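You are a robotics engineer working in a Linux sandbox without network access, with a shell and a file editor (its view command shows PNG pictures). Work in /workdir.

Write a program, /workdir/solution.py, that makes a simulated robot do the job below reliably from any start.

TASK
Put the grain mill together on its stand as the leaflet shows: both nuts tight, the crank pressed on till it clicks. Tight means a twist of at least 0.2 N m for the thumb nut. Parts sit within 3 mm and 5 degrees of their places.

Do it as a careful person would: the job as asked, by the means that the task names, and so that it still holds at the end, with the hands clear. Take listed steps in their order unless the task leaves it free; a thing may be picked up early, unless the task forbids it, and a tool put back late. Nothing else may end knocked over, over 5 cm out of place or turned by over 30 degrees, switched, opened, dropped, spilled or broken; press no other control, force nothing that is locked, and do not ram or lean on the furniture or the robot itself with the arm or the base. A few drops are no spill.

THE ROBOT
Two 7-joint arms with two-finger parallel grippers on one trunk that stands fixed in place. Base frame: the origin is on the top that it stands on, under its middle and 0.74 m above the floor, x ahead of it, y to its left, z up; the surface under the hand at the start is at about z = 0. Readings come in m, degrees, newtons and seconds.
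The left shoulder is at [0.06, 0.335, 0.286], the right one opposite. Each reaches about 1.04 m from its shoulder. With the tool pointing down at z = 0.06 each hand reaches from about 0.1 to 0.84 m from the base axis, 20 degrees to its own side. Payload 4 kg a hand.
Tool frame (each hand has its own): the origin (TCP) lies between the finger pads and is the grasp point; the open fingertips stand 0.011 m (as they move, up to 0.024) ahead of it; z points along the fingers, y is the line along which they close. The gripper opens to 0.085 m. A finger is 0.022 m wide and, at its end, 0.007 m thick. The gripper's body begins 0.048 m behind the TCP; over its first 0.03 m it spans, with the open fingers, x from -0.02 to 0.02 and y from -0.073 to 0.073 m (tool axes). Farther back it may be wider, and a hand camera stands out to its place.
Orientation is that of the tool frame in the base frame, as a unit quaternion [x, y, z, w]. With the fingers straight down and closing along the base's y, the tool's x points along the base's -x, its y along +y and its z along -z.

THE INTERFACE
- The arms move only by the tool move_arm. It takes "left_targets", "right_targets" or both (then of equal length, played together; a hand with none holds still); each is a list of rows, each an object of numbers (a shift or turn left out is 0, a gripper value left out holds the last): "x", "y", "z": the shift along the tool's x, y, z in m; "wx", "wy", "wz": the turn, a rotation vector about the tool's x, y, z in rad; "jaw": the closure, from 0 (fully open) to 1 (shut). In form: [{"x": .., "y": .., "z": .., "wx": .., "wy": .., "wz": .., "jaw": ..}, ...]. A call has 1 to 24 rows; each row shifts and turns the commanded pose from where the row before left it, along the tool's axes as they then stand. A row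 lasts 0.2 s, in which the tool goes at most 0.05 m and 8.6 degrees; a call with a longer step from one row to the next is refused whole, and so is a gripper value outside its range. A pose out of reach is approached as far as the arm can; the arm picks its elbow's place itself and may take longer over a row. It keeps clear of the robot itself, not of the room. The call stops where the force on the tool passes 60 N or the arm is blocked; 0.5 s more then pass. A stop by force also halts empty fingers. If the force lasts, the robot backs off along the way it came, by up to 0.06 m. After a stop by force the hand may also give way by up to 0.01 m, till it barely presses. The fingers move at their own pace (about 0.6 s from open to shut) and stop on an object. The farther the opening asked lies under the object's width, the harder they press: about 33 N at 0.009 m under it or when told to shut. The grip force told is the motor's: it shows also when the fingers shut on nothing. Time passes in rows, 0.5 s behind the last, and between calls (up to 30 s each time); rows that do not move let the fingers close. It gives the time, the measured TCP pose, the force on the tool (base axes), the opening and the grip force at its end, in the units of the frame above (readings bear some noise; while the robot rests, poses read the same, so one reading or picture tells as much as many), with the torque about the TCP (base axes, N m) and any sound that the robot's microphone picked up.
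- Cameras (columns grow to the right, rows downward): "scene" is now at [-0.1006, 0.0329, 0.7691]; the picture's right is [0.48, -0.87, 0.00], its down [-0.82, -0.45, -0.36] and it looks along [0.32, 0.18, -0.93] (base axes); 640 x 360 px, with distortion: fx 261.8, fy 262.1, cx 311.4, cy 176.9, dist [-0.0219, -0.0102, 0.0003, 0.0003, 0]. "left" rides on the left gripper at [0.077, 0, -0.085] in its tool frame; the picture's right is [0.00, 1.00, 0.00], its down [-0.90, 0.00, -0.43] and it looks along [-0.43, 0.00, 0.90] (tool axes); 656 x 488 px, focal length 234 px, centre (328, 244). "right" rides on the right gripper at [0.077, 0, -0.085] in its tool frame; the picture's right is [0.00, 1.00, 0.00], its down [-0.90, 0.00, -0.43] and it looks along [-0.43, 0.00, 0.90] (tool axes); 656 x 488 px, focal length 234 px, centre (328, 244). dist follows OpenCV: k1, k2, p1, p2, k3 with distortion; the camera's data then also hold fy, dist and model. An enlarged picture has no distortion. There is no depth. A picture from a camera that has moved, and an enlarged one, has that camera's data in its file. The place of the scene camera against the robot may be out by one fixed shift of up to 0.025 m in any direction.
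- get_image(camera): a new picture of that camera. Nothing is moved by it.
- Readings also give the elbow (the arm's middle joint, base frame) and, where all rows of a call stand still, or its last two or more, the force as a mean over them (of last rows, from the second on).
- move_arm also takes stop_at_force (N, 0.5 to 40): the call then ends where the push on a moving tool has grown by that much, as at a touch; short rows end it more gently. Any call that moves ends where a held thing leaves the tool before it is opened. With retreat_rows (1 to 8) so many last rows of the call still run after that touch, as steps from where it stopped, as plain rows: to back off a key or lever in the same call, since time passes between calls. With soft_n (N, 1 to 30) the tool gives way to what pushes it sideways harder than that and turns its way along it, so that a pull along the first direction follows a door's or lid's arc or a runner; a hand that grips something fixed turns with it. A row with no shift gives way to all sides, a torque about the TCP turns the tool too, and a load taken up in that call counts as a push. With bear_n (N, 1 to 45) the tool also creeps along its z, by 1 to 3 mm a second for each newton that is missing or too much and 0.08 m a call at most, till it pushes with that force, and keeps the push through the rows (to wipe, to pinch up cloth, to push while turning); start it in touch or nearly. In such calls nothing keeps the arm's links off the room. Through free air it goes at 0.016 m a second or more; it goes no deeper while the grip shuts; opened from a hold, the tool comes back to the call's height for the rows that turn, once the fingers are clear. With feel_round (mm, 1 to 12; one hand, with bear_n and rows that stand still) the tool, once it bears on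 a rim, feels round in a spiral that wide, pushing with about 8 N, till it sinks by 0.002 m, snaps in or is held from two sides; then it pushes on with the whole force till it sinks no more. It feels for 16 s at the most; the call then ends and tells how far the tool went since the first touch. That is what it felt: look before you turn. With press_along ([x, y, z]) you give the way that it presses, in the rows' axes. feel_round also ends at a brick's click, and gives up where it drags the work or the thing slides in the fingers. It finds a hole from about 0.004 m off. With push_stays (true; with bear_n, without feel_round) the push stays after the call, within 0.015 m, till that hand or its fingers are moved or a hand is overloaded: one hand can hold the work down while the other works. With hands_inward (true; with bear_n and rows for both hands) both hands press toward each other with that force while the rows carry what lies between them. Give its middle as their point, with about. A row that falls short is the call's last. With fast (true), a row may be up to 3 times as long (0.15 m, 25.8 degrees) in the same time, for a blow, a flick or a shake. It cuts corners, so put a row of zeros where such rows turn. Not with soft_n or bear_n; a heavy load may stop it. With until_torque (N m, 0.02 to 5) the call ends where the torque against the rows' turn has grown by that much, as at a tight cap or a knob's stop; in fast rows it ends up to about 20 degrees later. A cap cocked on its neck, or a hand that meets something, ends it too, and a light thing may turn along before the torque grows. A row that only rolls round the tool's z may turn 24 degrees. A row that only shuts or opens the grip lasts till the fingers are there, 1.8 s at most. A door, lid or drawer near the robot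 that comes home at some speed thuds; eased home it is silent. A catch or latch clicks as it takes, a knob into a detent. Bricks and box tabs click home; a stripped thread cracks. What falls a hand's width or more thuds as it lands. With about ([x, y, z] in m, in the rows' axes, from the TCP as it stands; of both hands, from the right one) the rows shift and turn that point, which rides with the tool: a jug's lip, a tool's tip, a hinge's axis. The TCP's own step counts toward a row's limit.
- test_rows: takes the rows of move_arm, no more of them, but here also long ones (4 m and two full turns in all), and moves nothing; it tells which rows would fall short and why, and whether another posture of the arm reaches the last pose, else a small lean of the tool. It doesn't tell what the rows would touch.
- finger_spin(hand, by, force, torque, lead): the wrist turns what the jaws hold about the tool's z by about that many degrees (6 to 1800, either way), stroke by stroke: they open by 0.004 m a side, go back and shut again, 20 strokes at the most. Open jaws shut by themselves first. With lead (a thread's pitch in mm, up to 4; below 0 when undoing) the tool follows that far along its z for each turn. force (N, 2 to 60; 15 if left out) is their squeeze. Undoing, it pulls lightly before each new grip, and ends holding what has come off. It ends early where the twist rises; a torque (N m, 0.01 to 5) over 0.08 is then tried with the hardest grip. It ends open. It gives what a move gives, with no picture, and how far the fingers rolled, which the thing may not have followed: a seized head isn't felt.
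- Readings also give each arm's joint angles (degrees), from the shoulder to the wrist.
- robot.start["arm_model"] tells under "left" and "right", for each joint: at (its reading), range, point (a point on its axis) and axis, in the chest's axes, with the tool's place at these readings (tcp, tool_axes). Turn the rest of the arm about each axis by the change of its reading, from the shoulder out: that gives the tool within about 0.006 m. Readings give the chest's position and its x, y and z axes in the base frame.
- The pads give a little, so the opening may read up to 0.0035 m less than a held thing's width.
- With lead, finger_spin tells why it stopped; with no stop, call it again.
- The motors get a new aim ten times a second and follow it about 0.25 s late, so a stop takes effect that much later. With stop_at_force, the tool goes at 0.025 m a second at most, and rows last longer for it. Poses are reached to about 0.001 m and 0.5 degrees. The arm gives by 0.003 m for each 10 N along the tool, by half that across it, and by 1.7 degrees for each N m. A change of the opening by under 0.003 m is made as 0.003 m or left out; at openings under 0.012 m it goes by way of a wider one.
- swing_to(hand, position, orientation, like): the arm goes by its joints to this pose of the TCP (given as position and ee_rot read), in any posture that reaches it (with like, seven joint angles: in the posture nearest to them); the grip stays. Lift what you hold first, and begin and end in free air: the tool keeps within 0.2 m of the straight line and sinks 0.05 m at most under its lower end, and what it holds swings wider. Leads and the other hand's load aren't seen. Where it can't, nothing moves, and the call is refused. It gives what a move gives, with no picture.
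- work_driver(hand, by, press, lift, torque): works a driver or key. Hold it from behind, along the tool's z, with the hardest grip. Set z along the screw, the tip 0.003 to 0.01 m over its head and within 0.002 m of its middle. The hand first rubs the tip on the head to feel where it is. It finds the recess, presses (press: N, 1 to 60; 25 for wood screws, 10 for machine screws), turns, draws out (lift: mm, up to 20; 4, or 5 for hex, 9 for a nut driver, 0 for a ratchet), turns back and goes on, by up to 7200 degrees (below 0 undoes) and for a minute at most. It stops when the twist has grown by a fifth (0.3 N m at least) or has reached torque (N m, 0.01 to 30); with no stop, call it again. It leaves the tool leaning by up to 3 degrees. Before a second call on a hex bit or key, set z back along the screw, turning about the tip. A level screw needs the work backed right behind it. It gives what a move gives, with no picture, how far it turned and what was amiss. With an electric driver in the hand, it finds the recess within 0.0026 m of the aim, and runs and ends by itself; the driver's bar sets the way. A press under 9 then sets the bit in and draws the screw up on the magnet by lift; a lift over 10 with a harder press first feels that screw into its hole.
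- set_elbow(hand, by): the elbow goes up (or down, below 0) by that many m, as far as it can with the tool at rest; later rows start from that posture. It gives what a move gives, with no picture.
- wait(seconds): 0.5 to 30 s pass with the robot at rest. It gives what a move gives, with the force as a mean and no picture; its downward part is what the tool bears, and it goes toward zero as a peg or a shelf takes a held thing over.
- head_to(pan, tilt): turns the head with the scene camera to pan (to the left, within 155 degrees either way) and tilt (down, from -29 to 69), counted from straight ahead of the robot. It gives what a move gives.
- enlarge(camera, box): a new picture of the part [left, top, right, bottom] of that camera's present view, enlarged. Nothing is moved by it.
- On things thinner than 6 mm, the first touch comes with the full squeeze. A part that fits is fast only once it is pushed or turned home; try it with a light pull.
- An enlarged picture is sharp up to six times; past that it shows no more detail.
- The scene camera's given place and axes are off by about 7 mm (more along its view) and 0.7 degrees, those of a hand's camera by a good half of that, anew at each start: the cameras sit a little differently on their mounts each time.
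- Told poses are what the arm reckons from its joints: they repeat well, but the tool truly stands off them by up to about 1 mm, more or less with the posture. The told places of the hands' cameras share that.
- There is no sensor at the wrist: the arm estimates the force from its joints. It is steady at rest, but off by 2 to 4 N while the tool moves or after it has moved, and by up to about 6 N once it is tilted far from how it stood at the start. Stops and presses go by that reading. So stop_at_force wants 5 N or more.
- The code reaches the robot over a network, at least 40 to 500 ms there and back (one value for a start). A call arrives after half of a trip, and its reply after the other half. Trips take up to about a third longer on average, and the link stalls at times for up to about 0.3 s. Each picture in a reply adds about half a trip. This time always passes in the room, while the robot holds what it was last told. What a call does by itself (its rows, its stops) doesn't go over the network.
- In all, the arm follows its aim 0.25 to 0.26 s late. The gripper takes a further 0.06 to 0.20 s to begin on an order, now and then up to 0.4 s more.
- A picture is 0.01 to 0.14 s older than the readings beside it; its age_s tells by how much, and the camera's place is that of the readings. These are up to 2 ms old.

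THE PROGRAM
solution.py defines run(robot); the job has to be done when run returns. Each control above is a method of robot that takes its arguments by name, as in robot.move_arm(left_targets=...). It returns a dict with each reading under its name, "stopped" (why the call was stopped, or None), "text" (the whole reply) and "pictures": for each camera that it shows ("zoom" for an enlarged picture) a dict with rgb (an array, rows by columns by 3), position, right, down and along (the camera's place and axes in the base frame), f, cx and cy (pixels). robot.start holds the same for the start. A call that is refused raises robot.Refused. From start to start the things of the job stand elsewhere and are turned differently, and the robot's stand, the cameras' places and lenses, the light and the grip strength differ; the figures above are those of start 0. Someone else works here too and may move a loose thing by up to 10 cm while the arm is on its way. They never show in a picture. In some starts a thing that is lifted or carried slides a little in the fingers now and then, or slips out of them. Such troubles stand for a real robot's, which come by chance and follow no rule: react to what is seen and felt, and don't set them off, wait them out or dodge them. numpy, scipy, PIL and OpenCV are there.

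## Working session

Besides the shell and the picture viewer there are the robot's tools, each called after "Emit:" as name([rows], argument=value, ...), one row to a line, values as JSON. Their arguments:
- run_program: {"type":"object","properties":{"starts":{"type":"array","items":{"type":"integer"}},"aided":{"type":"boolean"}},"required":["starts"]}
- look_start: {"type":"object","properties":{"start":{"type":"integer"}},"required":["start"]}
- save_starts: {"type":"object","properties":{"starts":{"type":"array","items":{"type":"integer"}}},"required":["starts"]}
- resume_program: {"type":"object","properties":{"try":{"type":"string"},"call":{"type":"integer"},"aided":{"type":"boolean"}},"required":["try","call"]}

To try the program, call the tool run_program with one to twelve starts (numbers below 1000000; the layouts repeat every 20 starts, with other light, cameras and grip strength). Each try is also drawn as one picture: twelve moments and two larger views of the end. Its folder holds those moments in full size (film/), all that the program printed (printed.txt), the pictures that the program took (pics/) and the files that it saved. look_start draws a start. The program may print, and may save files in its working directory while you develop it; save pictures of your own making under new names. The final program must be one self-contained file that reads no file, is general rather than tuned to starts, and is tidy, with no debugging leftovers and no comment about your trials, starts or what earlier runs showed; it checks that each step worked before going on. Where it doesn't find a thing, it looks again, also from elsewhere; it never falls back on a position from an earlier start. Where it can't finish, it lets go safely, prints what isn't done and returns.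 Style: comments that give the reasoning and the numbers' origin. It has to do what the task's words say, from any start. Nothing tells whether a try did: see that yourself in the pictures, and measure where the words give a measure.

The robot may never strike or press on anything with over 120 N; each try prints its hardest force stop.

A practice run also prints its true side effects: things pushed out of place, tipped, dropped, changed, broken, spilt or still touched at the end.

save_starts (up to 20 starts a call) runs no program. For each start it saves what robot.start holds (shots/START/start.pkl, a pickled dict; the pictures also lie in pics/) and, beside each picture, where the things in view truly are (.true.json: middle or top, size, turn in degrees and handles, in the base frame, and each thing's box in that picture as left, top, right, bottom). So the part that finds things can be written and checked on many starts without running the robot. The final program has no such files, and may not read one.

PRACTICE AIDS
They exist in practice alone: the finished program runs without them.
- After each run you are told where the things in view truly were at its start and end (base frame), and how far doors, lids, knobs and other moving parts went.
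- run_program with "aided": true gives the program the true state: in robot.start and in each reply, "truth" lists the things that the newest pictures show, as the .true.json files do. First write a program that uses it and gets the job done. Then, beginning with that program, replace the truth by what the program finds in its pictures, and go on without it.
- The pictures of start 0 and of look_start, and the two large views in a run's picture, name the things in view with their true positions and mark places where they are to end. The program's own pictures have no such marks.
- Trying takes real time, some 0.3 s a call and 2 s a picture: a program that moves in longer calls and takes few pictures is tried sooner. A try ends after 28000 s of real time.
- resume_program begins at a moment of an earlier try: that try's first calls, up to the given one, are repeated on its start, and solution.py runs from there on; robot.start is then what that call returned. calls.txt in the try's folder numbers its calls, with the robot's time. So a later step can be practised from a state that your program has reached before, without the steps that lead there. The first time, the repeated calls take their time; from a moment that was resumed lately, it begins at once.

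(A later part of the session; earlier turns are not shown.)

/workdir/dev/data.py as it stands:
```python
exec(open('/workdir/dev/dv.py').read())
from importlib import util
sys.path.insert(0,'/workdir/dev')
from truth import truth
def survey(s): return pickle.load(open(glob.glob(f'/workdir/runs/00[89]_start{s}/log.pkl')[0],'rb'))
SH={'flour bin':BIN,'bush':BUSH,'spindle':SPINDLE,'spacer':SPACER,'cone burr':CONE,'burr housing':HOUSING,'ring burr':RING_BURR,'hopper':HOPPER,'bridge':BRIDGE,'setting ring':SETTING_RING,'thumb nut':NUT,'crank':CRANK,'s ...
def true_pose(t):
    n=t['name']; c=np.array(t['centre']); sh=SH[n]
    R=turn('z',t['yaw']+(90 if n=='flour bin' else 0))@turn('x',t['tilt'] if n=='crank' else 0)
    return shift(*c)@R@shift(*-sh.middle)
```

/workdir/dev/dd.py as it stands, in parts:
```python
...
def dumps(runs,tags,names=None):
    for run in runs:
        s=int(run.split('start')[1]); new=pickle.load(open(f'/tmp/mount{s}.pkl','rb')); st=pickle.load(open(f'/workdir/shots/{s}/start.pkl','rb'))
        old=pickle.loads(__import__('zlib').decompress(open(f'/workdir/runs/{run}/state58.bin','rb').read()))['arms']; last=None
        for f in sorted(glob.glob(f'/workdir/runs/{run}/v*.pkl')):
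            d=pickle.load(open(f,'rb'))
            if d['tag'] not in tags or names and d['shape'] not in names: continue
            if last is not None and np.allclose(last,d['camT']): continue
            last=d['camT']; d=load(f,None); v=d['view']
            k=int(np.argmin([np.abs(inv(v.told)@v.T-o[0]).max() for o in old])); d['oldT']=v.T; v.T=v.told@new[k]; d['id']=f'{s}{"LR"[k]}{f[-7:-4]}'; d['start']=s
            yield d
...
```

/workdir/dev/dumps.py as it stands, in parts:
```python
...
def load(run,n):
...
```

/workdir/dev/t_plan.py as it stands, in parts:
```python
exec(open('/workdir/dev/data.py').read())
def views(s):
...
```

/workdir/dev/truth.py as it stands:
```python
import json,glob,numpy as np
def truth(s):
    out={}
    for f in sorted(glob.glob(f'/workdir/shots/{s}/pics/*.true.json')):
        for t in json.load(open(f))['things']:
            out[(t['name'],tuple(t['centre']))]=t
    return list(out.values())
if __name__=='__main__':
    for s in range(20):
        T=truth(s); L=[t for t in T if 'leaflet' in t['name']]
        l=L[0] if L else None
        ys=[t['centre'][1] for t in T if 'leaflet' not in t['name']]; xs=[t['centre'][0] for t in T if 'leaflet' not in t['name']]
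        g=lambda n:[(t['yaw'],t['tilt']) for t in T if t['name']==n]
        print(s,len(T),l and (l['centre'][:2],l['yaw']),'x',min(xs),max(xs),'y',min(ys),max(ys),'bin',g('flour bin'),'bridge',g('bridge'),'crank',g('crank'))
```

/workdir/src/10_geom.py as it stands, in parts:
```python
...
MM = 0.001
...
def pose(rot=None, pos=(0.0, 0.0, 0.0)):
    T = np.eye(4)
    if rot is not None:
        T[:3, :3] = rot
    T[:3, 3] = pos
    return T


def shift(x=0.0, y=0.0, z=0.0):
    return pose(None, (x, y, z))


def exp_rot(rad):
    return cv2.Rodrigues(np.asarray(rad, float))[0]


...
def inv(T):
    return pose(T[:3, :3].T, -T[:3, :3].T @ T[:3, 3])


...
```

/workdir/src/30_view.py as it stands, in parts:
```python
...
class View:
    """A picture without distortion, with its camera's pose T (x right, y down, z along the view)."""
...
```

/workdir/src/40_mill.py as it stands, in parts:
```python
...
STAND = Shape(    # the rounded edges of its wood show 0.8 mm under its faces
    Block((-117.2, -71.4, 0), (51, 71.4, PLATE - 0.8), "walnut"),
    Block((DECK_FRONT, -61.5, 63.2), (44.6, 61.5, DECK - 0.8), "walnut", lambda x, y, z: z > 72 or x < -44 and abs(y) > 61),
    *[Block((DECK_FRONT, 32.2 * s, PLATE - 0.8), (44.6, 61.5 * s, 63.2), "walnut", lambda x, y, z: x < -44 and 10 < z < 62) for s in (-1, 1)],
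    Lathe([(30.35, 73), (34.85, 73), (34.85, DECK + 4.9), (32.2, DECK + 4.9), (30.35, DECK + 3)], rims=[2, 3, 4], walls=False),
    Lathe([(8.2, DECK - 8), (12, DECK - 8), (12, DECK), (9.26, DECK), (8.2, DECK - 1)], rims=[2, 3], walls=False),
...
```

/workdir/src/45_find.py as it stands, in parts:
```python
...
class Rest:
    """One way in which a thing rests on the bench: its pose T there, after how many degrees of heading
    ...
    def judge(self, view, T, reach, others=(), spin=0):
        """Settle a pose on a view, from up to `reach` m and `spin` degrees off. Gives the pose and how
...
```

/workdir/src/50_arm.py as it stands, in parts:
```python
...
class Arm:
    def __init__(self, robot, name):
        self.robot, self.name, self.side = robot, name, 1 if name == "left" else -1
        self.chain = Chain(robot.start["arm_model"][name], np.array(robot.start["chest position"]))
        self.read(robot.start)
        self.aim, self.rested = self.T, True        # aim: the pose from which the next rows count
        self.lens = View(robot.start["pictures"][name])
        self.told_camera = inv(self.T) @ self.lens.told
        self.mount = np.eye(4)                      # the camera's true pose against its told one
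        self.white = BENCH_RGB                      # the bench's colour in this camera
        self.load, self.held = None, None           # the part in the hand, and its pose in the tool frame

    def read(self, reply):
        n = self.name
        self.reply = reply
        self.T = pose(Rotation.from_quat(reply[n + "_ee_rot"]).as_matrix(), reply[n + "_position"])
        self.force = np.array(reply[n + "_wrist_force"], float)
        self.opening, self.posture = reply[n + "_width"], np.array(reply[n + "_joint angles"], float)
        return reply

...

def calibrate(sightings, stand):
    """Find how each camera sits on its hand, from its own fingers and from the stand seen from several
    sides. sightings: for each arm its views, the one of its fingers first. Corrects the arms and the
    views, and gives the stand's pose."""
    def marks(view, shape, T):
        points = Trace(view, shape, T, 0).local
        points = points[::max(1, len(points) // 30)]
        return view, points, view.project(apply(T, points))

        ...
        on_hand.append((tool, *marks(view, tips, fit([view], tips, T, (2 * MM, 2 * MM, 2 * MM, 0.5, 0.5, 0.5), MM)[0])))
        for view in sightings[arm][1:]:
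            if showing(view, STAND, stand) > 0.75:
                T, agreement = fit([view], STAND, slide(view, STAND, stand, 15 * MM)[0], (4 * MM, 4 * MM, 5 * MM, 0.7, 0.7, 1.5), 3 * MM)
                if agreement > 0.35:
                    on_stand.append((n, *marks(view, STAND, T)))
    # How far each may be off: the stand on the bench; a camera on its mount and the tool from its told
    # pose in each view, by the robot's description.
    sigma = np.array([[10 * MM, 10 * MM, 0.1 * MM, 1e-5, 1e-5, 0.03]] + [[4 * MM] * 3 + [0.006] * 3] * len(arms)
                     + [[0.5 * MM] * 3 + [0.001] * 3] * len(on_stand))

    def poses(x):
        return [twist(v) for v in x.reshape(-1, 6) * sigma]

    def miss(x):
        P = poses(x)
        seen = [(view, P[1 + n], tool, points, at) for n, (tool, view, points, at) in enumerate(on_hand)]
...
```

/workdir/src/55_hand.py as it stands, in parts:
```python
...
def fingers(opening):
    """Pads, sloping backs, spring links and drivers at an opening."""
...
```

```bash
cd /workdir && export OMP_NUM_THREADS=1 && cat > /tmp/a.py <<'E'
exec(open('/workdir/dev/data.py').read())
np.set_printoptions(precision=2)
src=open('/workdir/src/50_arm.py').read(); src=src[src.index('def calibrate'):].replace('[10 * MM, 10 * MM, 0.1 * MM, 1e-5','[10 * MM, 10 * MM, 10 * MM, 1e-5'); exec(src)
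class R: pass
NOM=pose(exp_rot(np.radians([-20,-20,88.35])),(0.077,0,-0.085))
res={}
for s in (0,1,3,4,5,6,7,8):
    log=survey(s); r=R(); r.start=pickle.load(open(f'/workdir/shots/{s}/start.pkl','rb'))
    if s==0:
        for e in log: print(e['hand'],e['T'][:3,3],(View(e['zoom']).told[:3,3]-(e['T']@NOM)[:3,3])/MM)
    for h in ('left','right'):
      for mode in 'AB':
        a=Arm(r,h); V=[]
        for pic,T in [(r.start['pictures'][h],a.T)]+[(e['zoom'],e['T']) for e in log if e['hand']==h]:
            v=View(pic)
            if mode=='A': T=v.told@inv(NOM)
            else: v.told=v.T=T@NOM
            v.covers=[(fingers(0.085),T)]; V.append(v)
        true=shift(0.38,0.05,0); true=Rest(STAND,period=360).judge(V[1 if h=='left' else -1],true,0.01)[0]; y=round(true[1,3]/0.05)*0.05
        if abs(y-0.05)>1e-6: continue
        S=calibrate({a:V},shift(0.38,y,0)); res.setdefault((h,mode),[]).append((S[:3,3]-(0.38,y,0))/MM)
for k,v in res.items(): print(k,len(v),np.median(v,0),np.std(v,0))
E
python3 /tmp/a.py
```

```text
left [0.29 0.2  0.36] [ 1.2  -0.58 -0.7 ]
left [0.5  0.15 0.36] [ 0.7  -0.48 -1.1 ]
left [0.5  0.45 0.36] [ 0.67 -0.75 -1.15]
left [0.29 0.4  0.36] [ 0.7 -0.7 -1.4]
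left [0.29 0.6  0.36] [ 0.86 -0.9  -1.21]
right [ 0.29 -0.6   0.36] [ 0.03 -0.04 -0.15]
right [ 0.29 -0.4   0.36] [-0.13  0.08  0.15]
right [ 0.5  -0.45  0.36] [-0.1  -0.04  0.  ]
right [ 0.5  -0.15  0.36] [-0.27  0.3  -0.15]
right [ 0.29 -0.2   0.36] [-0.17 -0.03 -0.05]
right [ 0.29 -0.    0.36] [-0.2   0.22 -0.1 ]Traceback (most recent call last):
  File "/tmp/a.py", line 19, in <module>
    true=shift(0.38,0.05,0); true=Rest(STAND,period=360).judge(V[1 if h=='left' else -1],true,0.01)[0]; y=round(true[1,3]/0.05)*0.05
                                  ~~~~~~~~~~~~~~~~~~~~~~~~~~~~^^^^^^^^^^^^^^^^^^^^^^^^^^^^^^^^^^^^^
  File "src", line 591, in judge
  File "src", line 518, in likeness
  File "src", line 271, in paint
TypeError: unsupported operand type(s) for /: 'float' and 'NoneType'
```

```bash
cd /workdir && export OMP_NUM_THREADS=1 && python3 - <<'E'
s=open('/tmp/a.py').read()
i=s.index("        true=shift"); j=s.index("        S=calibrate")
s=s[:i]+"        y=0.05\n"+s[j:]
s=s.replace("    if s==0:\n","    if 0:\n").replace("(0,1,3,4,5,6,7,8)","(0,1,3,4,5,6)")
open('/tmp/a.py','w').write(s)
E
python3 /tmp/a.py
```

```text
('left', 'A') 6 [ 0.67  0.92 -0.92] [1.41 0.56 4.03]
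('left', 'B') 6 [1.06 0.74 0.35] [1.04 0.4  4.19]
('right', 'A') 6 [ 0.37 -0.45  1.02] [0.82 0.33 0.32]
('right', 'B') 6 [ 0.51 -0.41  1.06] [0.55 0.25 0.37]
```

```bash
cd /workdir && ls && wc -l src/* && cat src/10_geom.py src/20_solids.py
```

```text
dev
pics
runs
shots
solution.py
src
start0
   74 src/10_geom.py
  141 src/20_solids.py
  239 src/30_view.py
   50 src/40_mill.py
  106 src/45_find.py
  234 src/50_arm.py
  140 src/55_hand.py
   73 src/60_parts.py
  132 src/65_plan.py
  371 src/70_job.py
 1560 total
import itertools

import cv2
import numpy as np
from scipy import ndimage
from scipy.spatial.transform import Rotation

MM = 0.001
UP = np.array([0.0, 0.0, 1.0])


# ----------------------------------------------------------------------------------------------
# Poses: 4 x 4 matrices, lengths in m, angles in degrees unless a name says otherwise
# ----------------------------------------------------------------------------------------------

def pose(rot=None, pos=(0.0, 0.0, 0.0)):
    T = np.eye(4)
    if rot is not None:
        T[:3, :3] = rot
    T[:3, 3] = pos
    return T


def shift(x=0.0, y=0.0, z=0.0):
    return pose(None, (x, y, z))


def exp_rot(rad):
    return cv2.Rodrigues(np.asarray(rad, float))[0]


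def log_rot(rot):
    return Rotation.from_matrix(rot).as_rotvec()


def turn(axis, degrees):
    return pose(exp_rot(np.eye(3)["xyz".index(axis)] * np.radians(degrees)))


def twist(v):
    """The pose for a shift v[:3] and a rotation vector v[3:]."""
    return pose(exp_rot(v[3:]), v[:3])


def inv(T):
    return pose(T[:3, :3].T, -T[:3, :3].T @ T[:3, 3])


def apply(T, points):
    return np.asarray(points, float) @ T[:3, :3].T + T[:3, 3]


def unit(v):
    return v / np.maximum(np.linalg.norm(v, axis=-1, keepdims=True), 1e-12)


def wrap(degrees, period=360.0):
    return (degrees + period / 2) % period - period / 2


def heading(v):
    return np.degrees(np.arctan2(v[1], v[0]))


def lean(T):
    """The angle of a pose's z from the vertical."""
    return np.degrees(np.arccos(np.clip(T[2, 2], -1, 1)))


def apart(A, B):
    """Distance and angle between two poses."""
    return np.linalg.norm(A[:3, 3] - B[:3, 3]), np.degrees(np.linalg.norm(log_rot(A[:3, :3].T @ B[:3, :3])))


# ----------------------------------------------------------------------------------------------
# Solids: they give the edges that a camera sees and tell what a ray hits. Sizes are given in mm.
# ----------------------------------------------------------------------------------------------

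class Lathe:
    """A body of revolution from a closed (radius, height) profile; `rims` picks the corners that show."""

    def __init__(self, profile, paint=None, at=(0, 0, 0), along="z", rims=None, walls=True):
        self.profile = np.array(profile, float) * MM
        self.paint, self.walls = paint, walls
        self.T = shift(*np.array(at, float) * MM) @ turn("y", 90 if along == "x" else 0)
        self.rims = [i for i in range(len(profile)) if profile[i][0] > 0] if rims is None else rims
        self.sides = list(zip(self.profile, np.roll(self.profile, -1, axis=0)))

    def edges(self, eye, step):
        points, ways = [np.zeros((0, 3))], [np.zeros((0, 3))]
        for r, z in self.profile[self.rims]:
            a = np.linspace(0, 2 * np.pi, max(12, int(2 * np.pi * r / step)), endpoint=False)
            points.append(np.column_stack([r * np.cos(a), r * np.sin(a), np.full(len(a), z)]))
            ways.append(np.column_stack([-np.sin(a), np.cos(a), np.zeros(len(a))]))
        # The outline of a wall lies where the line of sight grazes it. Profiles run outward along
        # the underside, so the outer walls are those that rise.
        for (r0, z0), (r1, z1) in self.sides if self.walls else ():
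            if z1 - z0 < 2 * MM:
                continue
            graze = (r0 + (r1 - r0) / (z1 - z0) * (eye[2] - z0)) / max(np.hypot(eye[0], eye[1]), 1e-9)
            if abs(graze) < 1:
                for a in np.arctan2(eye[1], eye[0]) + np.array([-1, 1]) * np.arccos(graze):
                    p, w = line_samples([r0 * np.cos(a), r0 * np.sin(a), z0], [r1 * np.cos(a), r1 * np.sin(a), z1], step)
                    points.append(p)
                    ways.append(w)
        return np.vstack(points), np.vstack(ways)

    def hit(self, start, way, near):
        """How far each ray goes to the surface (inf if it misses); hits nearer than `near` don't count."""
        best = np.full(len(way), np.inf)
        a0 = way[:, 0] ** 2 + way[:, 1] ** 2
        b0 = start[:, 0] * way[:, 0] + start[:, 1] * way[:, 1]
        c0 = start[:, 0] ** 2 + start[:, 1] ** 2
        with np.errstate(divide="ignore", invalid="ignore"):
            for (r0, z0), (r1, z1) in self.sides:
                if abs(z1 - z0) < 1e-6:
                    t = (z0 - start[:, 2]) / way[:, 2]
                    rr = c0 + t * (2 * b0 + t * a0)
                    best = np.where((t > near) & (rr > min(r0, r1) ** 2) & (rr < max(r0, r1) ** 2) & (t < best), t, best)
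                elif max(r0, r1) > 0:
                    slope = (r1 - r0) / (z1 - z0)
                    r, dr = r0 + slope * (start[:, 2] - z0), slope * way[:, 2]
                    a, b, c = a0 - dr * dr, b0 - r * dr, c0 - r * r
                    root = np.sqrt(b * b - a * c)
                    for t in ((-b - root) / a, (-b + root) / a):
                        z = start[:, 2] + t * way[:, 2]
                        best = np.where((t > near) & (z > min(z0, z1)) & (z < max(z0, z1)) & (t < best), t, best)
        return best

    def hull(self):
        a = np.linspace(0, 2 * np.pi, 16, endpoint=False)
        return np.vstack([np.column_stack([r * np.cos(a), r * np.sin(a), np.full(16, z)]) for r, z in self.profile])

    def surface(self, step):
        rings = np.vstack([np.linspace(a, b, 2 + int(np.linalg.norm(b - a) / step)) for a, b in self.sides])
        return np.array([(r * np.cos(a), r * np.sin(a), z) for r, z in rings
                         for a in np.linspace(0, 2 * np.pi, 4 + int(2 * np.pi * r / step), endpoint=False)])


class Block:
    """A box between two corners; `rims` picks the edges that show, by a test of their middle in mm."""

    def __init__(self, low, high, paint=None, rims=None):
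        self.low, self.high = np.minimum(low, high) * MM, np.maximum(low, high) * MM
        self.paint, self.T = paint, np.eye(4)
        corners = self.hull()
        self.lines = [(a, b) for a, b in itertools.combinations(corners, 2)
                      if np.count_nonzero(a != b) == 1 and (rims is None or rims(*((a + b) / 2 / MM)))]

    def edges(self, eye, step):
        found = [line_samples(a, b, step) for a, b in self.lines] + [(np.zeros((0, 3)),) * 2]
        return np.vstack([f[0] for f in found]), np.vstack([f[1] for f in found])

    def hit(self, start, way, near):
        with np.errstate(divide="ignore", invalid="ignore"):
            t0, t1 = (self.low - start) / way, (self.high - start) / way
        enter, leave = np.nanmax(np.minimum(t0, t1), axis=1), np.nanmin(np.maximum(t0, t1), axis=1)
        return np.where(leave > np.maximum(enter, near), np.maximum(enter, near), np.inf)

    def hull(self):
        return np.array(list(itertools.product(*zip(self.low, self.high))))

    def surface(self, step):
        ticks = [np.linspace(a, b, 2 + int((b - a) / step)) for a, b in zip(self.low, self.high)]
        points = np.stack(np.meshgrid(*ticks), axis=-1).reshape(-1, 3)
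        return points[np.any((points == self.low) | (points == self.high), axis=1)]


def line_samples(a, b, step):
    a, b = np.asarray(a, float), np.asarray(b, float)
    n = max(1, int(np.linalg.norm(b - a) / step))
    return a + (b - a) * ((np.arange(n) + 0.5) / n)[:, None], np.tile(unit(b - a), (n, 1))


class Shape:
    """A rigid thing made of solids. rough: the size (mm) of the detail that they leave out."""

    def __init__(self, *solids, rough=0.1):
        self.solids, self.rough = solids, rough * MM
        self.hull = np.vstack([apply(s.T, s.hull()) for s in solids])
        self.middle = (self.hull.min(0) + self.hull.max(0)) / 2
        self.size = self.hull.max(0) - self.hull.min(0)

    def edges(self, eye, step):
        found = [(s.T, *s.edges(apply(inv(s.T), eye), step)) for s in self.solids]
        return np.vstack([apply(T, p) for T, p, _ in found]), np.vstack([w @ T[:3, :3].T for T, _, w in found])

    def surface(self, step=5 * MM):
        return np.vstack([apply(s.T, s.surface(step)) for s in self.solids])

    def hits(self, start, way, near=0.0):
        """One row for each solid: how far each ray goes to it."""
        start = np.broadcast_to(start, way.shape)
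        return np.array([s.hit((start - s.T[:3, 3]) @ s.T[:3, :3], way @ s.T[:3, :3], near) for s in self.solids])


def heights(shape, T, places):
    """How high a shape stands over each (x, y) place; -inf beside it."""
    above = np.column_stack([places.reshape(-1, 2), np.ones(places.size // 2)])
    down = np.tile(unit(-T[2, :3] + 1e-6), (len(above), 1))
    return 1 - shape.hits(apply(inv(T), above), down).min(0).reshape(places.shape[:-1])


def in_sight(points, eye, things):
    """Which points see the eye past the (shape, pose) things."""
    way = unit(eye - points)
    far = np.linalg.norm(eye - points, axis=1)
    clear = np.ones(len(points), bool)
    for shape, T in things:
        back = inv(T)
        # A ray that starts on an outline grazes its own surface, so the first 0.7 mm are free.
        clear &= shape.hits(apply(back, points), way @ back[:3, :3].T, 0.7 * MM).min(0) > far
    return clear
```

```bash
cd /workdir && cat src/30_view.py src/40_mill.py
```

```text
# ----------------------------------------------------------------------------------------------
# Pictures, and fitting a shape's edges to them
# ----------------------------------------------------------------------------------------------

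class View:
    """A picture without distortion, with its camera's pose T (x right, y down, z along the view)."""

    def __init__(self, picture, mount=None, bench=None):
        self.picture, self.bench, self.hue = picture, bench, None
        self.rgb = np.ascontiguousarray(picture["rgb"])
        axes = np.column_stack([picture["right"], picture["down"], picture["along"]])
        self.told = pose(Rotation.from_matrix(axes).as_matrix(), picture["position"])
        self.T = self.told if mount is None else self.told @ mount
        self.f = float(picture["f"])
        self.centre = np.array([picture["cx"], picture["cy"]], float) - PIXEL_CENTRE
        self.size = np.array(self.rgb.shape[1::-1])
        self.covers, self.maps = [], {}
        # On a log scale an edge is as strong in the shade as in the light; the offset keeps the
        # grain of the darkest parts from growing with it.
        self.tone = cv2.GaussianBlur(np.log(self.rgb.astype(np.float32) + 25), (0, 0), 0.8)

    @property
    def eye(self):
        return self.T[:3, 3]

    def pixels(self, in_camera):
        return self.centre + self.f * in_camera[..., :2] / np.maximum(in_camera[..., 2:], 1e-3)

    def project(self, points):
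        return self.pixels(apply(inv(self.T), points))

    def rays(self, pixels):
        xy = (np.asarray(pixels, float) - self.centre) / self.f
        return unit(np.concatenate([xy, np.ones(xy.shape[:-1] + (1,))], axis=-1) @ self.T[:3, :3].T)

    def on_level(self, pixels, z):
        way = self.rays(pixels)
        return self.eye + way * (z - self.eye[2]) / way[..., 2:]

    def scale(self, point):
        """Pixels per m at a point."""
        return self.f / max(apply(inv(self.T), point)[2], 0.02)

    def holds(self, pixels, margin=0):
        return np.all((pixels >= margin) & (pixels <= self.size - 1 - margin), axis=-1)

    def sample(self, pixels, image=None):
        xy = np.asarray(pixels, np.float32)
        flat = xy.reshape(-1, xy.shape[-2], 2)
        out = cv2.remap(self.tone if image is None else image, flat, None, cv2.INTER_LINEAR, borderMode=cv2.BORDER_REPLICATE)
        return out.reshape(xy.shape[:-1] + (-1,))

    def paint(self, name):
        """How well each pixel fits a paint, from 0 to 1. The bench's colour serves as the white balance."""
        if self.hue is None:
            rgb = cv2.GaussianBlur(self.rgb.astype(np.float32), (0, 0), 1.0) * (BENCH_RGB / self.bench).astype(np.float32)
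            r, g, b = cv2.split(rgb)
            total = r + g + b + 10
            self.hue = np.log(total / np.float32(BENCH_RGB.sum() + 10)), (r - b) / total, (2 * g - r - b) / total
        if name not in self.maps:
            self.maps[name] = np.prod([np.clip(np.minimum(h - low, high - h) / blur + 0.5, 0, 1)
                                       for h, (low, high), blur in zip(self.hue, PAINTS[name], (0.25, 0.04, 0.02))], axis=0)
        return self.maps[name]

    def steepness(self):
        """A weight for each pixel: 1 where it looks straight down, a half at 25 degrees off that."""
        if "steep" not in self.maps:
            down = np.maximum(-self.rays(np.stack(np.meshgrid(*map(np.arange, self.size)), axis=-1))[..., 2], 0)
            self.maps["steep"] = (down ** 7).astype(np.float32)
        return self.maps["steep"]

    def from_above(self, image, z, grid, outside=0.0):
        """An image of this view, redrawn on the grid as if all of it lay at the height z."""
        K = np.array([[self.f, 0, self.centre[0]], [0, self.f, self.centre[1]], [0, 0, 1]])
        H = K @ inv(self.T)[:3] @ np.array([[0, grid.step, grid.low[0]], [grid.step, 0, grid.low[1]], [0, 0, z], [0, 0, 1]])
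        out = cv2.warpPerspective(image, H, grid.shape[::-1], flags=cv2.INTER_LINEAR | cv2.WARP_INVERSE_MAP, borderValue=outside)
        behind = H[2, 0] * np.arange(grid.shape[1]) + (H[2, 1] * np.arange(grid.shape[0]) + H[2, 2])[:, None] < 0.02
        out[behind] = outside
        return out


class Grid:
    """Cells on the bench: rows along x, columns along y."""

    def __init__(self, low, high, step):
        self.low, self.step = np.array(low, float), step
        self.shape = tuple(int(n) for n in np.round((np.array(high) - low) / step) + 1)
        self.places = self.low + step * np.stack(np.indices(self.shape), axis=-1)

    def cells(self, points):
        at = np.clip(np.round((points[..., :2] - self.low) / self.step).astype(int), 0, np.array(self.shape) - 1)
        return at[..., 0], at[..., 1]


BENCH = Grid((-0.15, -1.0), (0.85, 1.0), 2 * MM)
BENCH_RGB = np.array([140.0, 118.0, 85.0])
# For each paint the range of: log brightness against the bench, (R - B) / sum and (2G - R - B) / sum.
PAINTS = {
    "bench": ((-1.0, 0.7), (0.11, 0.215), (0.012, 0.07)),
    "white": ((-0.25, 2.0), (-0.05, 0.09), (-0.03, 0.04)),
    "tin": ((-0.85, 1.0), (-0.06, 0.10), (-0.03, 0.04)),
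    "iron": ((-4.0, -0.45), (-0.08, 0.16), (-0.02, 0.045)),
    "red": ((-1.4, 0.4), (0.18, 0.60), (-0.60, -0.12)),
    "green": ((-1.8, 0.3), (-0.20, 0.18), (0.12, 0.90)),
    "brass": ((-1.1, 0.8), (0.23, 0.60), (0.045, 0.22)),
    "teak": ((-1.5, 0.3), (0.18, 0.36), (-0.045, 0.025)),
    "walnut": ((-2.2, -0.35), (0.02, 0.26), (-0.12, -0.012)),
}


PIXEL_CENTRE = 0.5


class Trace:
    """The edges of a shape that show in a view, and the picture's edges across each of them."""

    def __init__(self, view, shape, T, reach, others=(), spacing=7.0):
        self.view = view
        step = spacing / view.scale(apply(T, shape.middle))
        local, ways = shape.edges(apply(inv(T), view.eye), step)
        points = apply(T, local)
        at = view.project(points)
        own = in_sight(points, view.eye, [(shape, T)])
        keep = own & view.holds(at, 3) & (apply(inv(view.T), points)[:, 2] > 0.02)
        keep[keep] = in_sight(points[keep], view.eye, list(others) + view.covers)
        self.keep, self.share = keep, keep.sum() / max(own.sum(), 1)
        self.local, self.at = local[keep], at[keep]
        along = unit(view.project(apply(T, self.local + 0.1 * MM * ways[keep])) - self.at)
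        self.normal = np.column_stack([-along[:, 1], along[:, 0]])
        self.offsets = np.arange(-np.ceil(reach) - 1, np.ceil(reach) + 1.1)
        self.strength = np.zeros((len(self.at), len(self.offsets)))
        if len(self.at):
            # Three lines side by side average the grain away.
            across = self.at[:, None] + self.offsets[None, :, None] * self.normal[:, None]
            half = 0.5 * self.normal[:, None]
            slope = sum(view.sample(across + k * along[:, None] + half) - view.sample(across + k * along[:, None] - half)
                        for k in (-1.5, 0, 1.5)) / 3
            self.strength = np.sqrt((slope ** 2).mean(axis=2))

    def match(self):
        """For each sample the nearest clear edge: its offset in pixels and a weight from 0 to 1."""
        s = self.strength
        if not len(s):
            return np.zeros(0), np.zeros(0)
        left, mid, right = s[:, :-2], s[:, 1:-1], s[:, 2:]
        offsets = self.offsets[1:-1]
        merit = np.where((mid >= left) & (mid > right), clarity(mid), 0) * np.exp(-(offsets / offsets[-1]) ** 2)
        rows, best = np.arange(len(s)), merit.argmax(axis=1)
        a, b, c = left[rows, best], mid[rows, best], right[rows, best]
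        fine = np.clip(0.5 * (a - c) / np.minimum(a - 2 * b + c, -1e-9), -0.5, 0.5)
        return offsets[best] + fine, np.where(merit[rows, best] > 0, clarity(b), 0)


def clarity(strength):
    """0 for wood grain and noise (under about 0.015 a pixel on the log scale), 1 for a clear edge."""
    return strength ** 2 / (strength ** 2 + 0.035 ** 2)


def fit(views, shape, T, freedom, reach, others=(), frame=None):
    """Move a shape so that its edges lie on those of the views.

    freedom: how far it may be off along and about the axes of `frame` (three shifts in m, three turns
    in degrees; 0 holds it). reach: how far the edges may lie off at first, in m.
    Gives the pose and the share of its edges that were found."""
    frame = T @ shift(*shape.middle) if frame is None else frame
    sigma = np.r_[freedom[:3], np.radians(freedom[3:])]
    free = np.flatnonzero(sigma)
    x, rest = np.zeros(len(free)), inv(frame) @ T

    def posed(x):
        v = np.zeros(6)
        v[free] = x * sigma[free]
        return frame @ twist(v) @ rest

    widest = max(2.0, reach * max(v.scale(apply(T, shape.middle)) for v in views))
    for pixels in np.geomspace(widest, 2.0, 2 + int(np.log2(widest / 2) * 1.5)):
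        traces = [Trace(v, shape, posed(x), pixels, others) for v in views]
        found = [t.match() for t in traces]
        offset, weight = np.concatenate([f[0] for f in found]), np.concatenate([f[1] for f in found])
        if len(offset) < 8:
            return posed(x), 0.0

        def miss(x):
            P = posed(x)
            return np.concatenate([np.sum((t.view.project(apply(P, t.local)) - t.at) * t.normal, 1) for t in traces]) - offset

        x, r = descend(miss, x, weight, max(pixels / 3, 0.7))
    return posed(x), float(np.mean(weight * np.exp(-(r / 1.3) ** 2)))


def descend(miss, x, weight, spread):
    """Least squares that lets go of misses beyond `spread` pixels; x has a prior of 0 with a sigma of 1.
    Neighbouring samples err together, so each counts as if it were good to 1.2 pixels only."""
    r = miss(x)
    J = np.column_stack([(miss(x + 1e-3 * e) - r) / 1e-3 for e in np.eye(len(x))] + [np.zeros((len(r), 0))])
    for _ in range(6):
        w = weight / (1 + (r / spread) ** 2) ** 2 / 1.2 ** 2
        step = np.linalg.solve(J.T @ (J * w[:, None]) + np.eye(len(x)), -J.T @ (w * r) - x)
        x, r = x + step, r + J @ step
    return x, r


def edge_maps(tone):
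    """How clear an edge each pixel has, across each of eight directions."""
    gx, gy = cv2.Sobel(tone, cv2.CV_32F, 1, 0) / 8, cv2.Sobel(tone, cv2.CV_32F, 0, 1) / 8
    xx, xy, yy = (gx * gx).mean(2), (gx * gy).mean(2), (gy * gy).mean(2)
    maps = []
    for a in np.arange(8) * np.pi / 8:
        c, s = np.float32(np.cos(a)), np.float32(np.sin(a))
        across = np.maximum(c * c * xx + 2 * c * s * xy + s * s * yy, 0)
        maps.append(clarity(np.sqrt(across)) * (across / (xx + yy + 1e-9)) ** 3)
    return maps


def slide(view, shape, T, reach, others=(), along=None):
    """Search a reach (m) round a pose for the shift at which most edges agree. The shape keeps to the
    plane whose normal is `along` (level, if left out). Gives the pose and its agreement."""
    middle = apply(T, shape.middle)
    shrink = min(1.0, 2500 / view.scale(middle), 50 / (reach * view.scale(middle)))
    shrink = 2.0 ** (np.floor(np.log2(shrink) * 2) / 2)
    if shrink not in view.maps:
        small = cv2.resize(view.tone, None, fx=shrink, fy=shrink, interpolation=cv2.INTER_AREA)
        view.maps[shrink] = np.pad(edge_maps(small), ((0, 0), (52, 52), (52, 52)), constant_values=0.05)
    maps, r = view.maps[shrink], int(np.clip(reach * view.scale(middle) * shrink, 1, 50))
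    trace = Trace(view, shape, T, 0, others, spacing=4 / shrink)
    if len(trace.at) < 8:
        return T, 0.0
    ways = np.round(np.arctan2(trace.normal[:, 1], trace.normal[:, 0]) * 8 / np.pi).astype(int) % 8
    total = np.zeros((2 * r + 1, 2 * r + 1), np.float32)
    for (u, v), k in zip(np.round((trace.at + 0.5) * shrink - 0.5).astype(int) + 52, ways):
        total += maps[k, v - r:v + r + 1, u - r:u + r + 1]
    total = cv2.GaussianBlur(total, (0, 0), 0.7) / len(ways)
    v, u = np.unravel_index(total.argmax(), total.shape)
    seen = apply(T, trace.local.mean(0))
    way = view.rays(view.project(seen) + np.array([u - r, v - r]) / shrink)
    normal = UP if along is None else along
    return shift(*(view.eye + way * ((seen - view.eye) @ normal) / (way @ normal) - seen)) @ T, float(total[v, u])


# ----------------------------------------------------------------------------------------------
# The mill. Sizes (mm) are measured on its parts; each has its origin in the middle of its underside.
# ----------------------------------------------------------------------------------------------

PLATE, DECK, DECK_FRONT = 10.0, 74.0, -44.6     # the stand's origin is under the spindle, x to its back
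POST_Y, POST_TOP = 52.0, 183.5


def tube(inner, outer, height, paint, chamfer=0.0):
    """A ring with a chamfer round the top of its bore."""
    top = [(inner + chamfer, height), (inner, height - chamfer)] if chamfer else [(inner, height)]
    return Shape(Lathe([(inner, 0), (outer, 0), (outer, height)] + top, paint))


def circle(radius, x, y, z):
    return Lathe([(radius, 0), (radius + 0.01, 0)], at=(x, y, z + 0.01), rims=[0], walls=False)


POSTS = [Lathe([(0, DECK), (3, DECK), (3, POST_TOP - 1), (2, POST_TOP), (0, POST_TOP)], at=(0, y, 0), rims=[3])
         for y in (-POST_Y, POST_Y)]
STAND = Shape(    # the rounded edges of its wood show 0.8 mm under its faces
    Block((-117.2, -71.4, 0), (51, 71.4, PLATE - 0.8), "walnut"),
    Block((DECK_FRONT, -61.5, 63.2), (44.6, 61.5, DECK - 0.8), "walnut", lambda x, y, z: z > 72 or x < -44 and abs(y) > 61),
    *[Block((DECK_FRONT, 32.2 * s, PLATE - 0.8), (44.6, 61.5 * s, 63.2), "walnut", lambda x, y, z: x < -44 and 10 < z < 62) for s in (-1, 1)],
    Lathe([(30.35, 73), (34.85, 73), (34.85, DECK + 4.9), (32.2, DECK + 4.9), (30.35, DECK + 3)], rims=[2, 3, 4], walls=False),
    Lathe([(8.2, DECK - 8), (12, DECK - 8), (12, DECK), (9.26, DECK), (8.2, DECK - 1)], rims=[2, 3], walls=False),
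    *[circle(4.1, x, y, PLATE + 1.2) for x in (-61.9, -103.7) for y in (-59.8, 59.8)],
    *POSTS)
BIN = Shape(    # 80 x 60 x 46 with 4 mm walls; its rounded edges show 0.4 mm inside of that
    Block((-39.6, -29.6, 0), (39.6, 29.6, 4), "teak", lambda x, y, z: z < 1),
    *[Block((-39.6, 26.2 * s, 0), (39.6, 29.6 * s, 45.7), "teak", lambda x, y, z: z > 45 and x == 0 or abs(y) > 29 and 1 < z < 45) for s in (-1, 1)],
    *[Block((36.2 * s, -29.6, 0), (39.6 * s, 29.6, 45.7), "teak", lambda x, y, z: z > 45 and y == 0) for s in (-1, 1)],
    Lathe([(0, 0), (6, 0), (7.9, 2), (7.9, 20), (0, 20)], "brass", at=(-59.6, 0, 29), along="x", rims=[2]), rough=0.55)
BUSH = Shape(Lathe([(5.3, 0), (6.9, 0), (8, 1.1), (8, 8), (11.8, 8), (11.8, 18), (6.5, 18), (5.3, 17)], "white"))
SPINDLE = Shape(Lathe([(0, 0), (3.9, 0), (5, 1.1), (5, 16), (8.85, 16), (8.85, 21), (5, 21), (5, 132.6), (3.6, 134), (0, 134)]))
HOLDER = Shape(Block((-30, -30, 0), (30, 30, 5), "teak"), Block((-23.8, -23.8, 5), (23.8, 23.8, 30), "teak", lambda x, y, z: z > 6))
SPACER = tube(5.4, 9.7, 9, "red", 1.2)
CONE = Shape(Lathe([(5.7, 0), (16.5, 0), (10.3, 26), (5.7, 26)], "iron"), rough=0.45)
HOUSING = Shape(Lathe([(21.15, 0), (29.9, 0), (29.9, 38), (27.2, 38), (25.9, 36.8), (25.9, 26.2), (21.15, 26.2)], "green"))
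RING_BURR = Shape(Lathe([(18.6, 0), (25.4, 0), (25.4, 22.7), (24.2, 24), (21.05, 24), (18.6, 21.45)], "iron", rims=[1, 2, 3, 4, 5]))
HOPPER = Shape(Lathe([(26.1, 0), (29.9, 0), (29.9, 15.4), (44, 37.7), (44, 46), (41.25, 46), (41.25, 38.5), (26.1, 15.4)], "tin"))
BRIDGE = Shape(Block((-64, -13, 0), (64, 13, 10), "green"), circle(8.4, 0, 0, 10), *[circle(3.65, x, 0, 10) for x in (-POST_Y, POST_Y)])
NUT = Shape(Lathe([(3.3, 0), (5.8, 0), (5.8, 4), (12.8, 4), (12.8, 14), (3.3, 14)], "brass"))
SETTING_RING = tube(6.1, 15.65, 10, "iron")
CRANK = Shape(
    Lathe([(0, 14), (5.4, 14), (5.4, 1.3), (6.7, 0), (11, 0), (11, 17), (0, 17)], "tin"),
    Block((8, -6.9, 0), (82, 6.9, 4.7), "tin"),
    Lathe([(0, 4.7), (7, 4.7), (12, 16), (12, 32), (6.9, 37), (0, 37)], "red", at=(72, 0, 0), rims=[4]))
```

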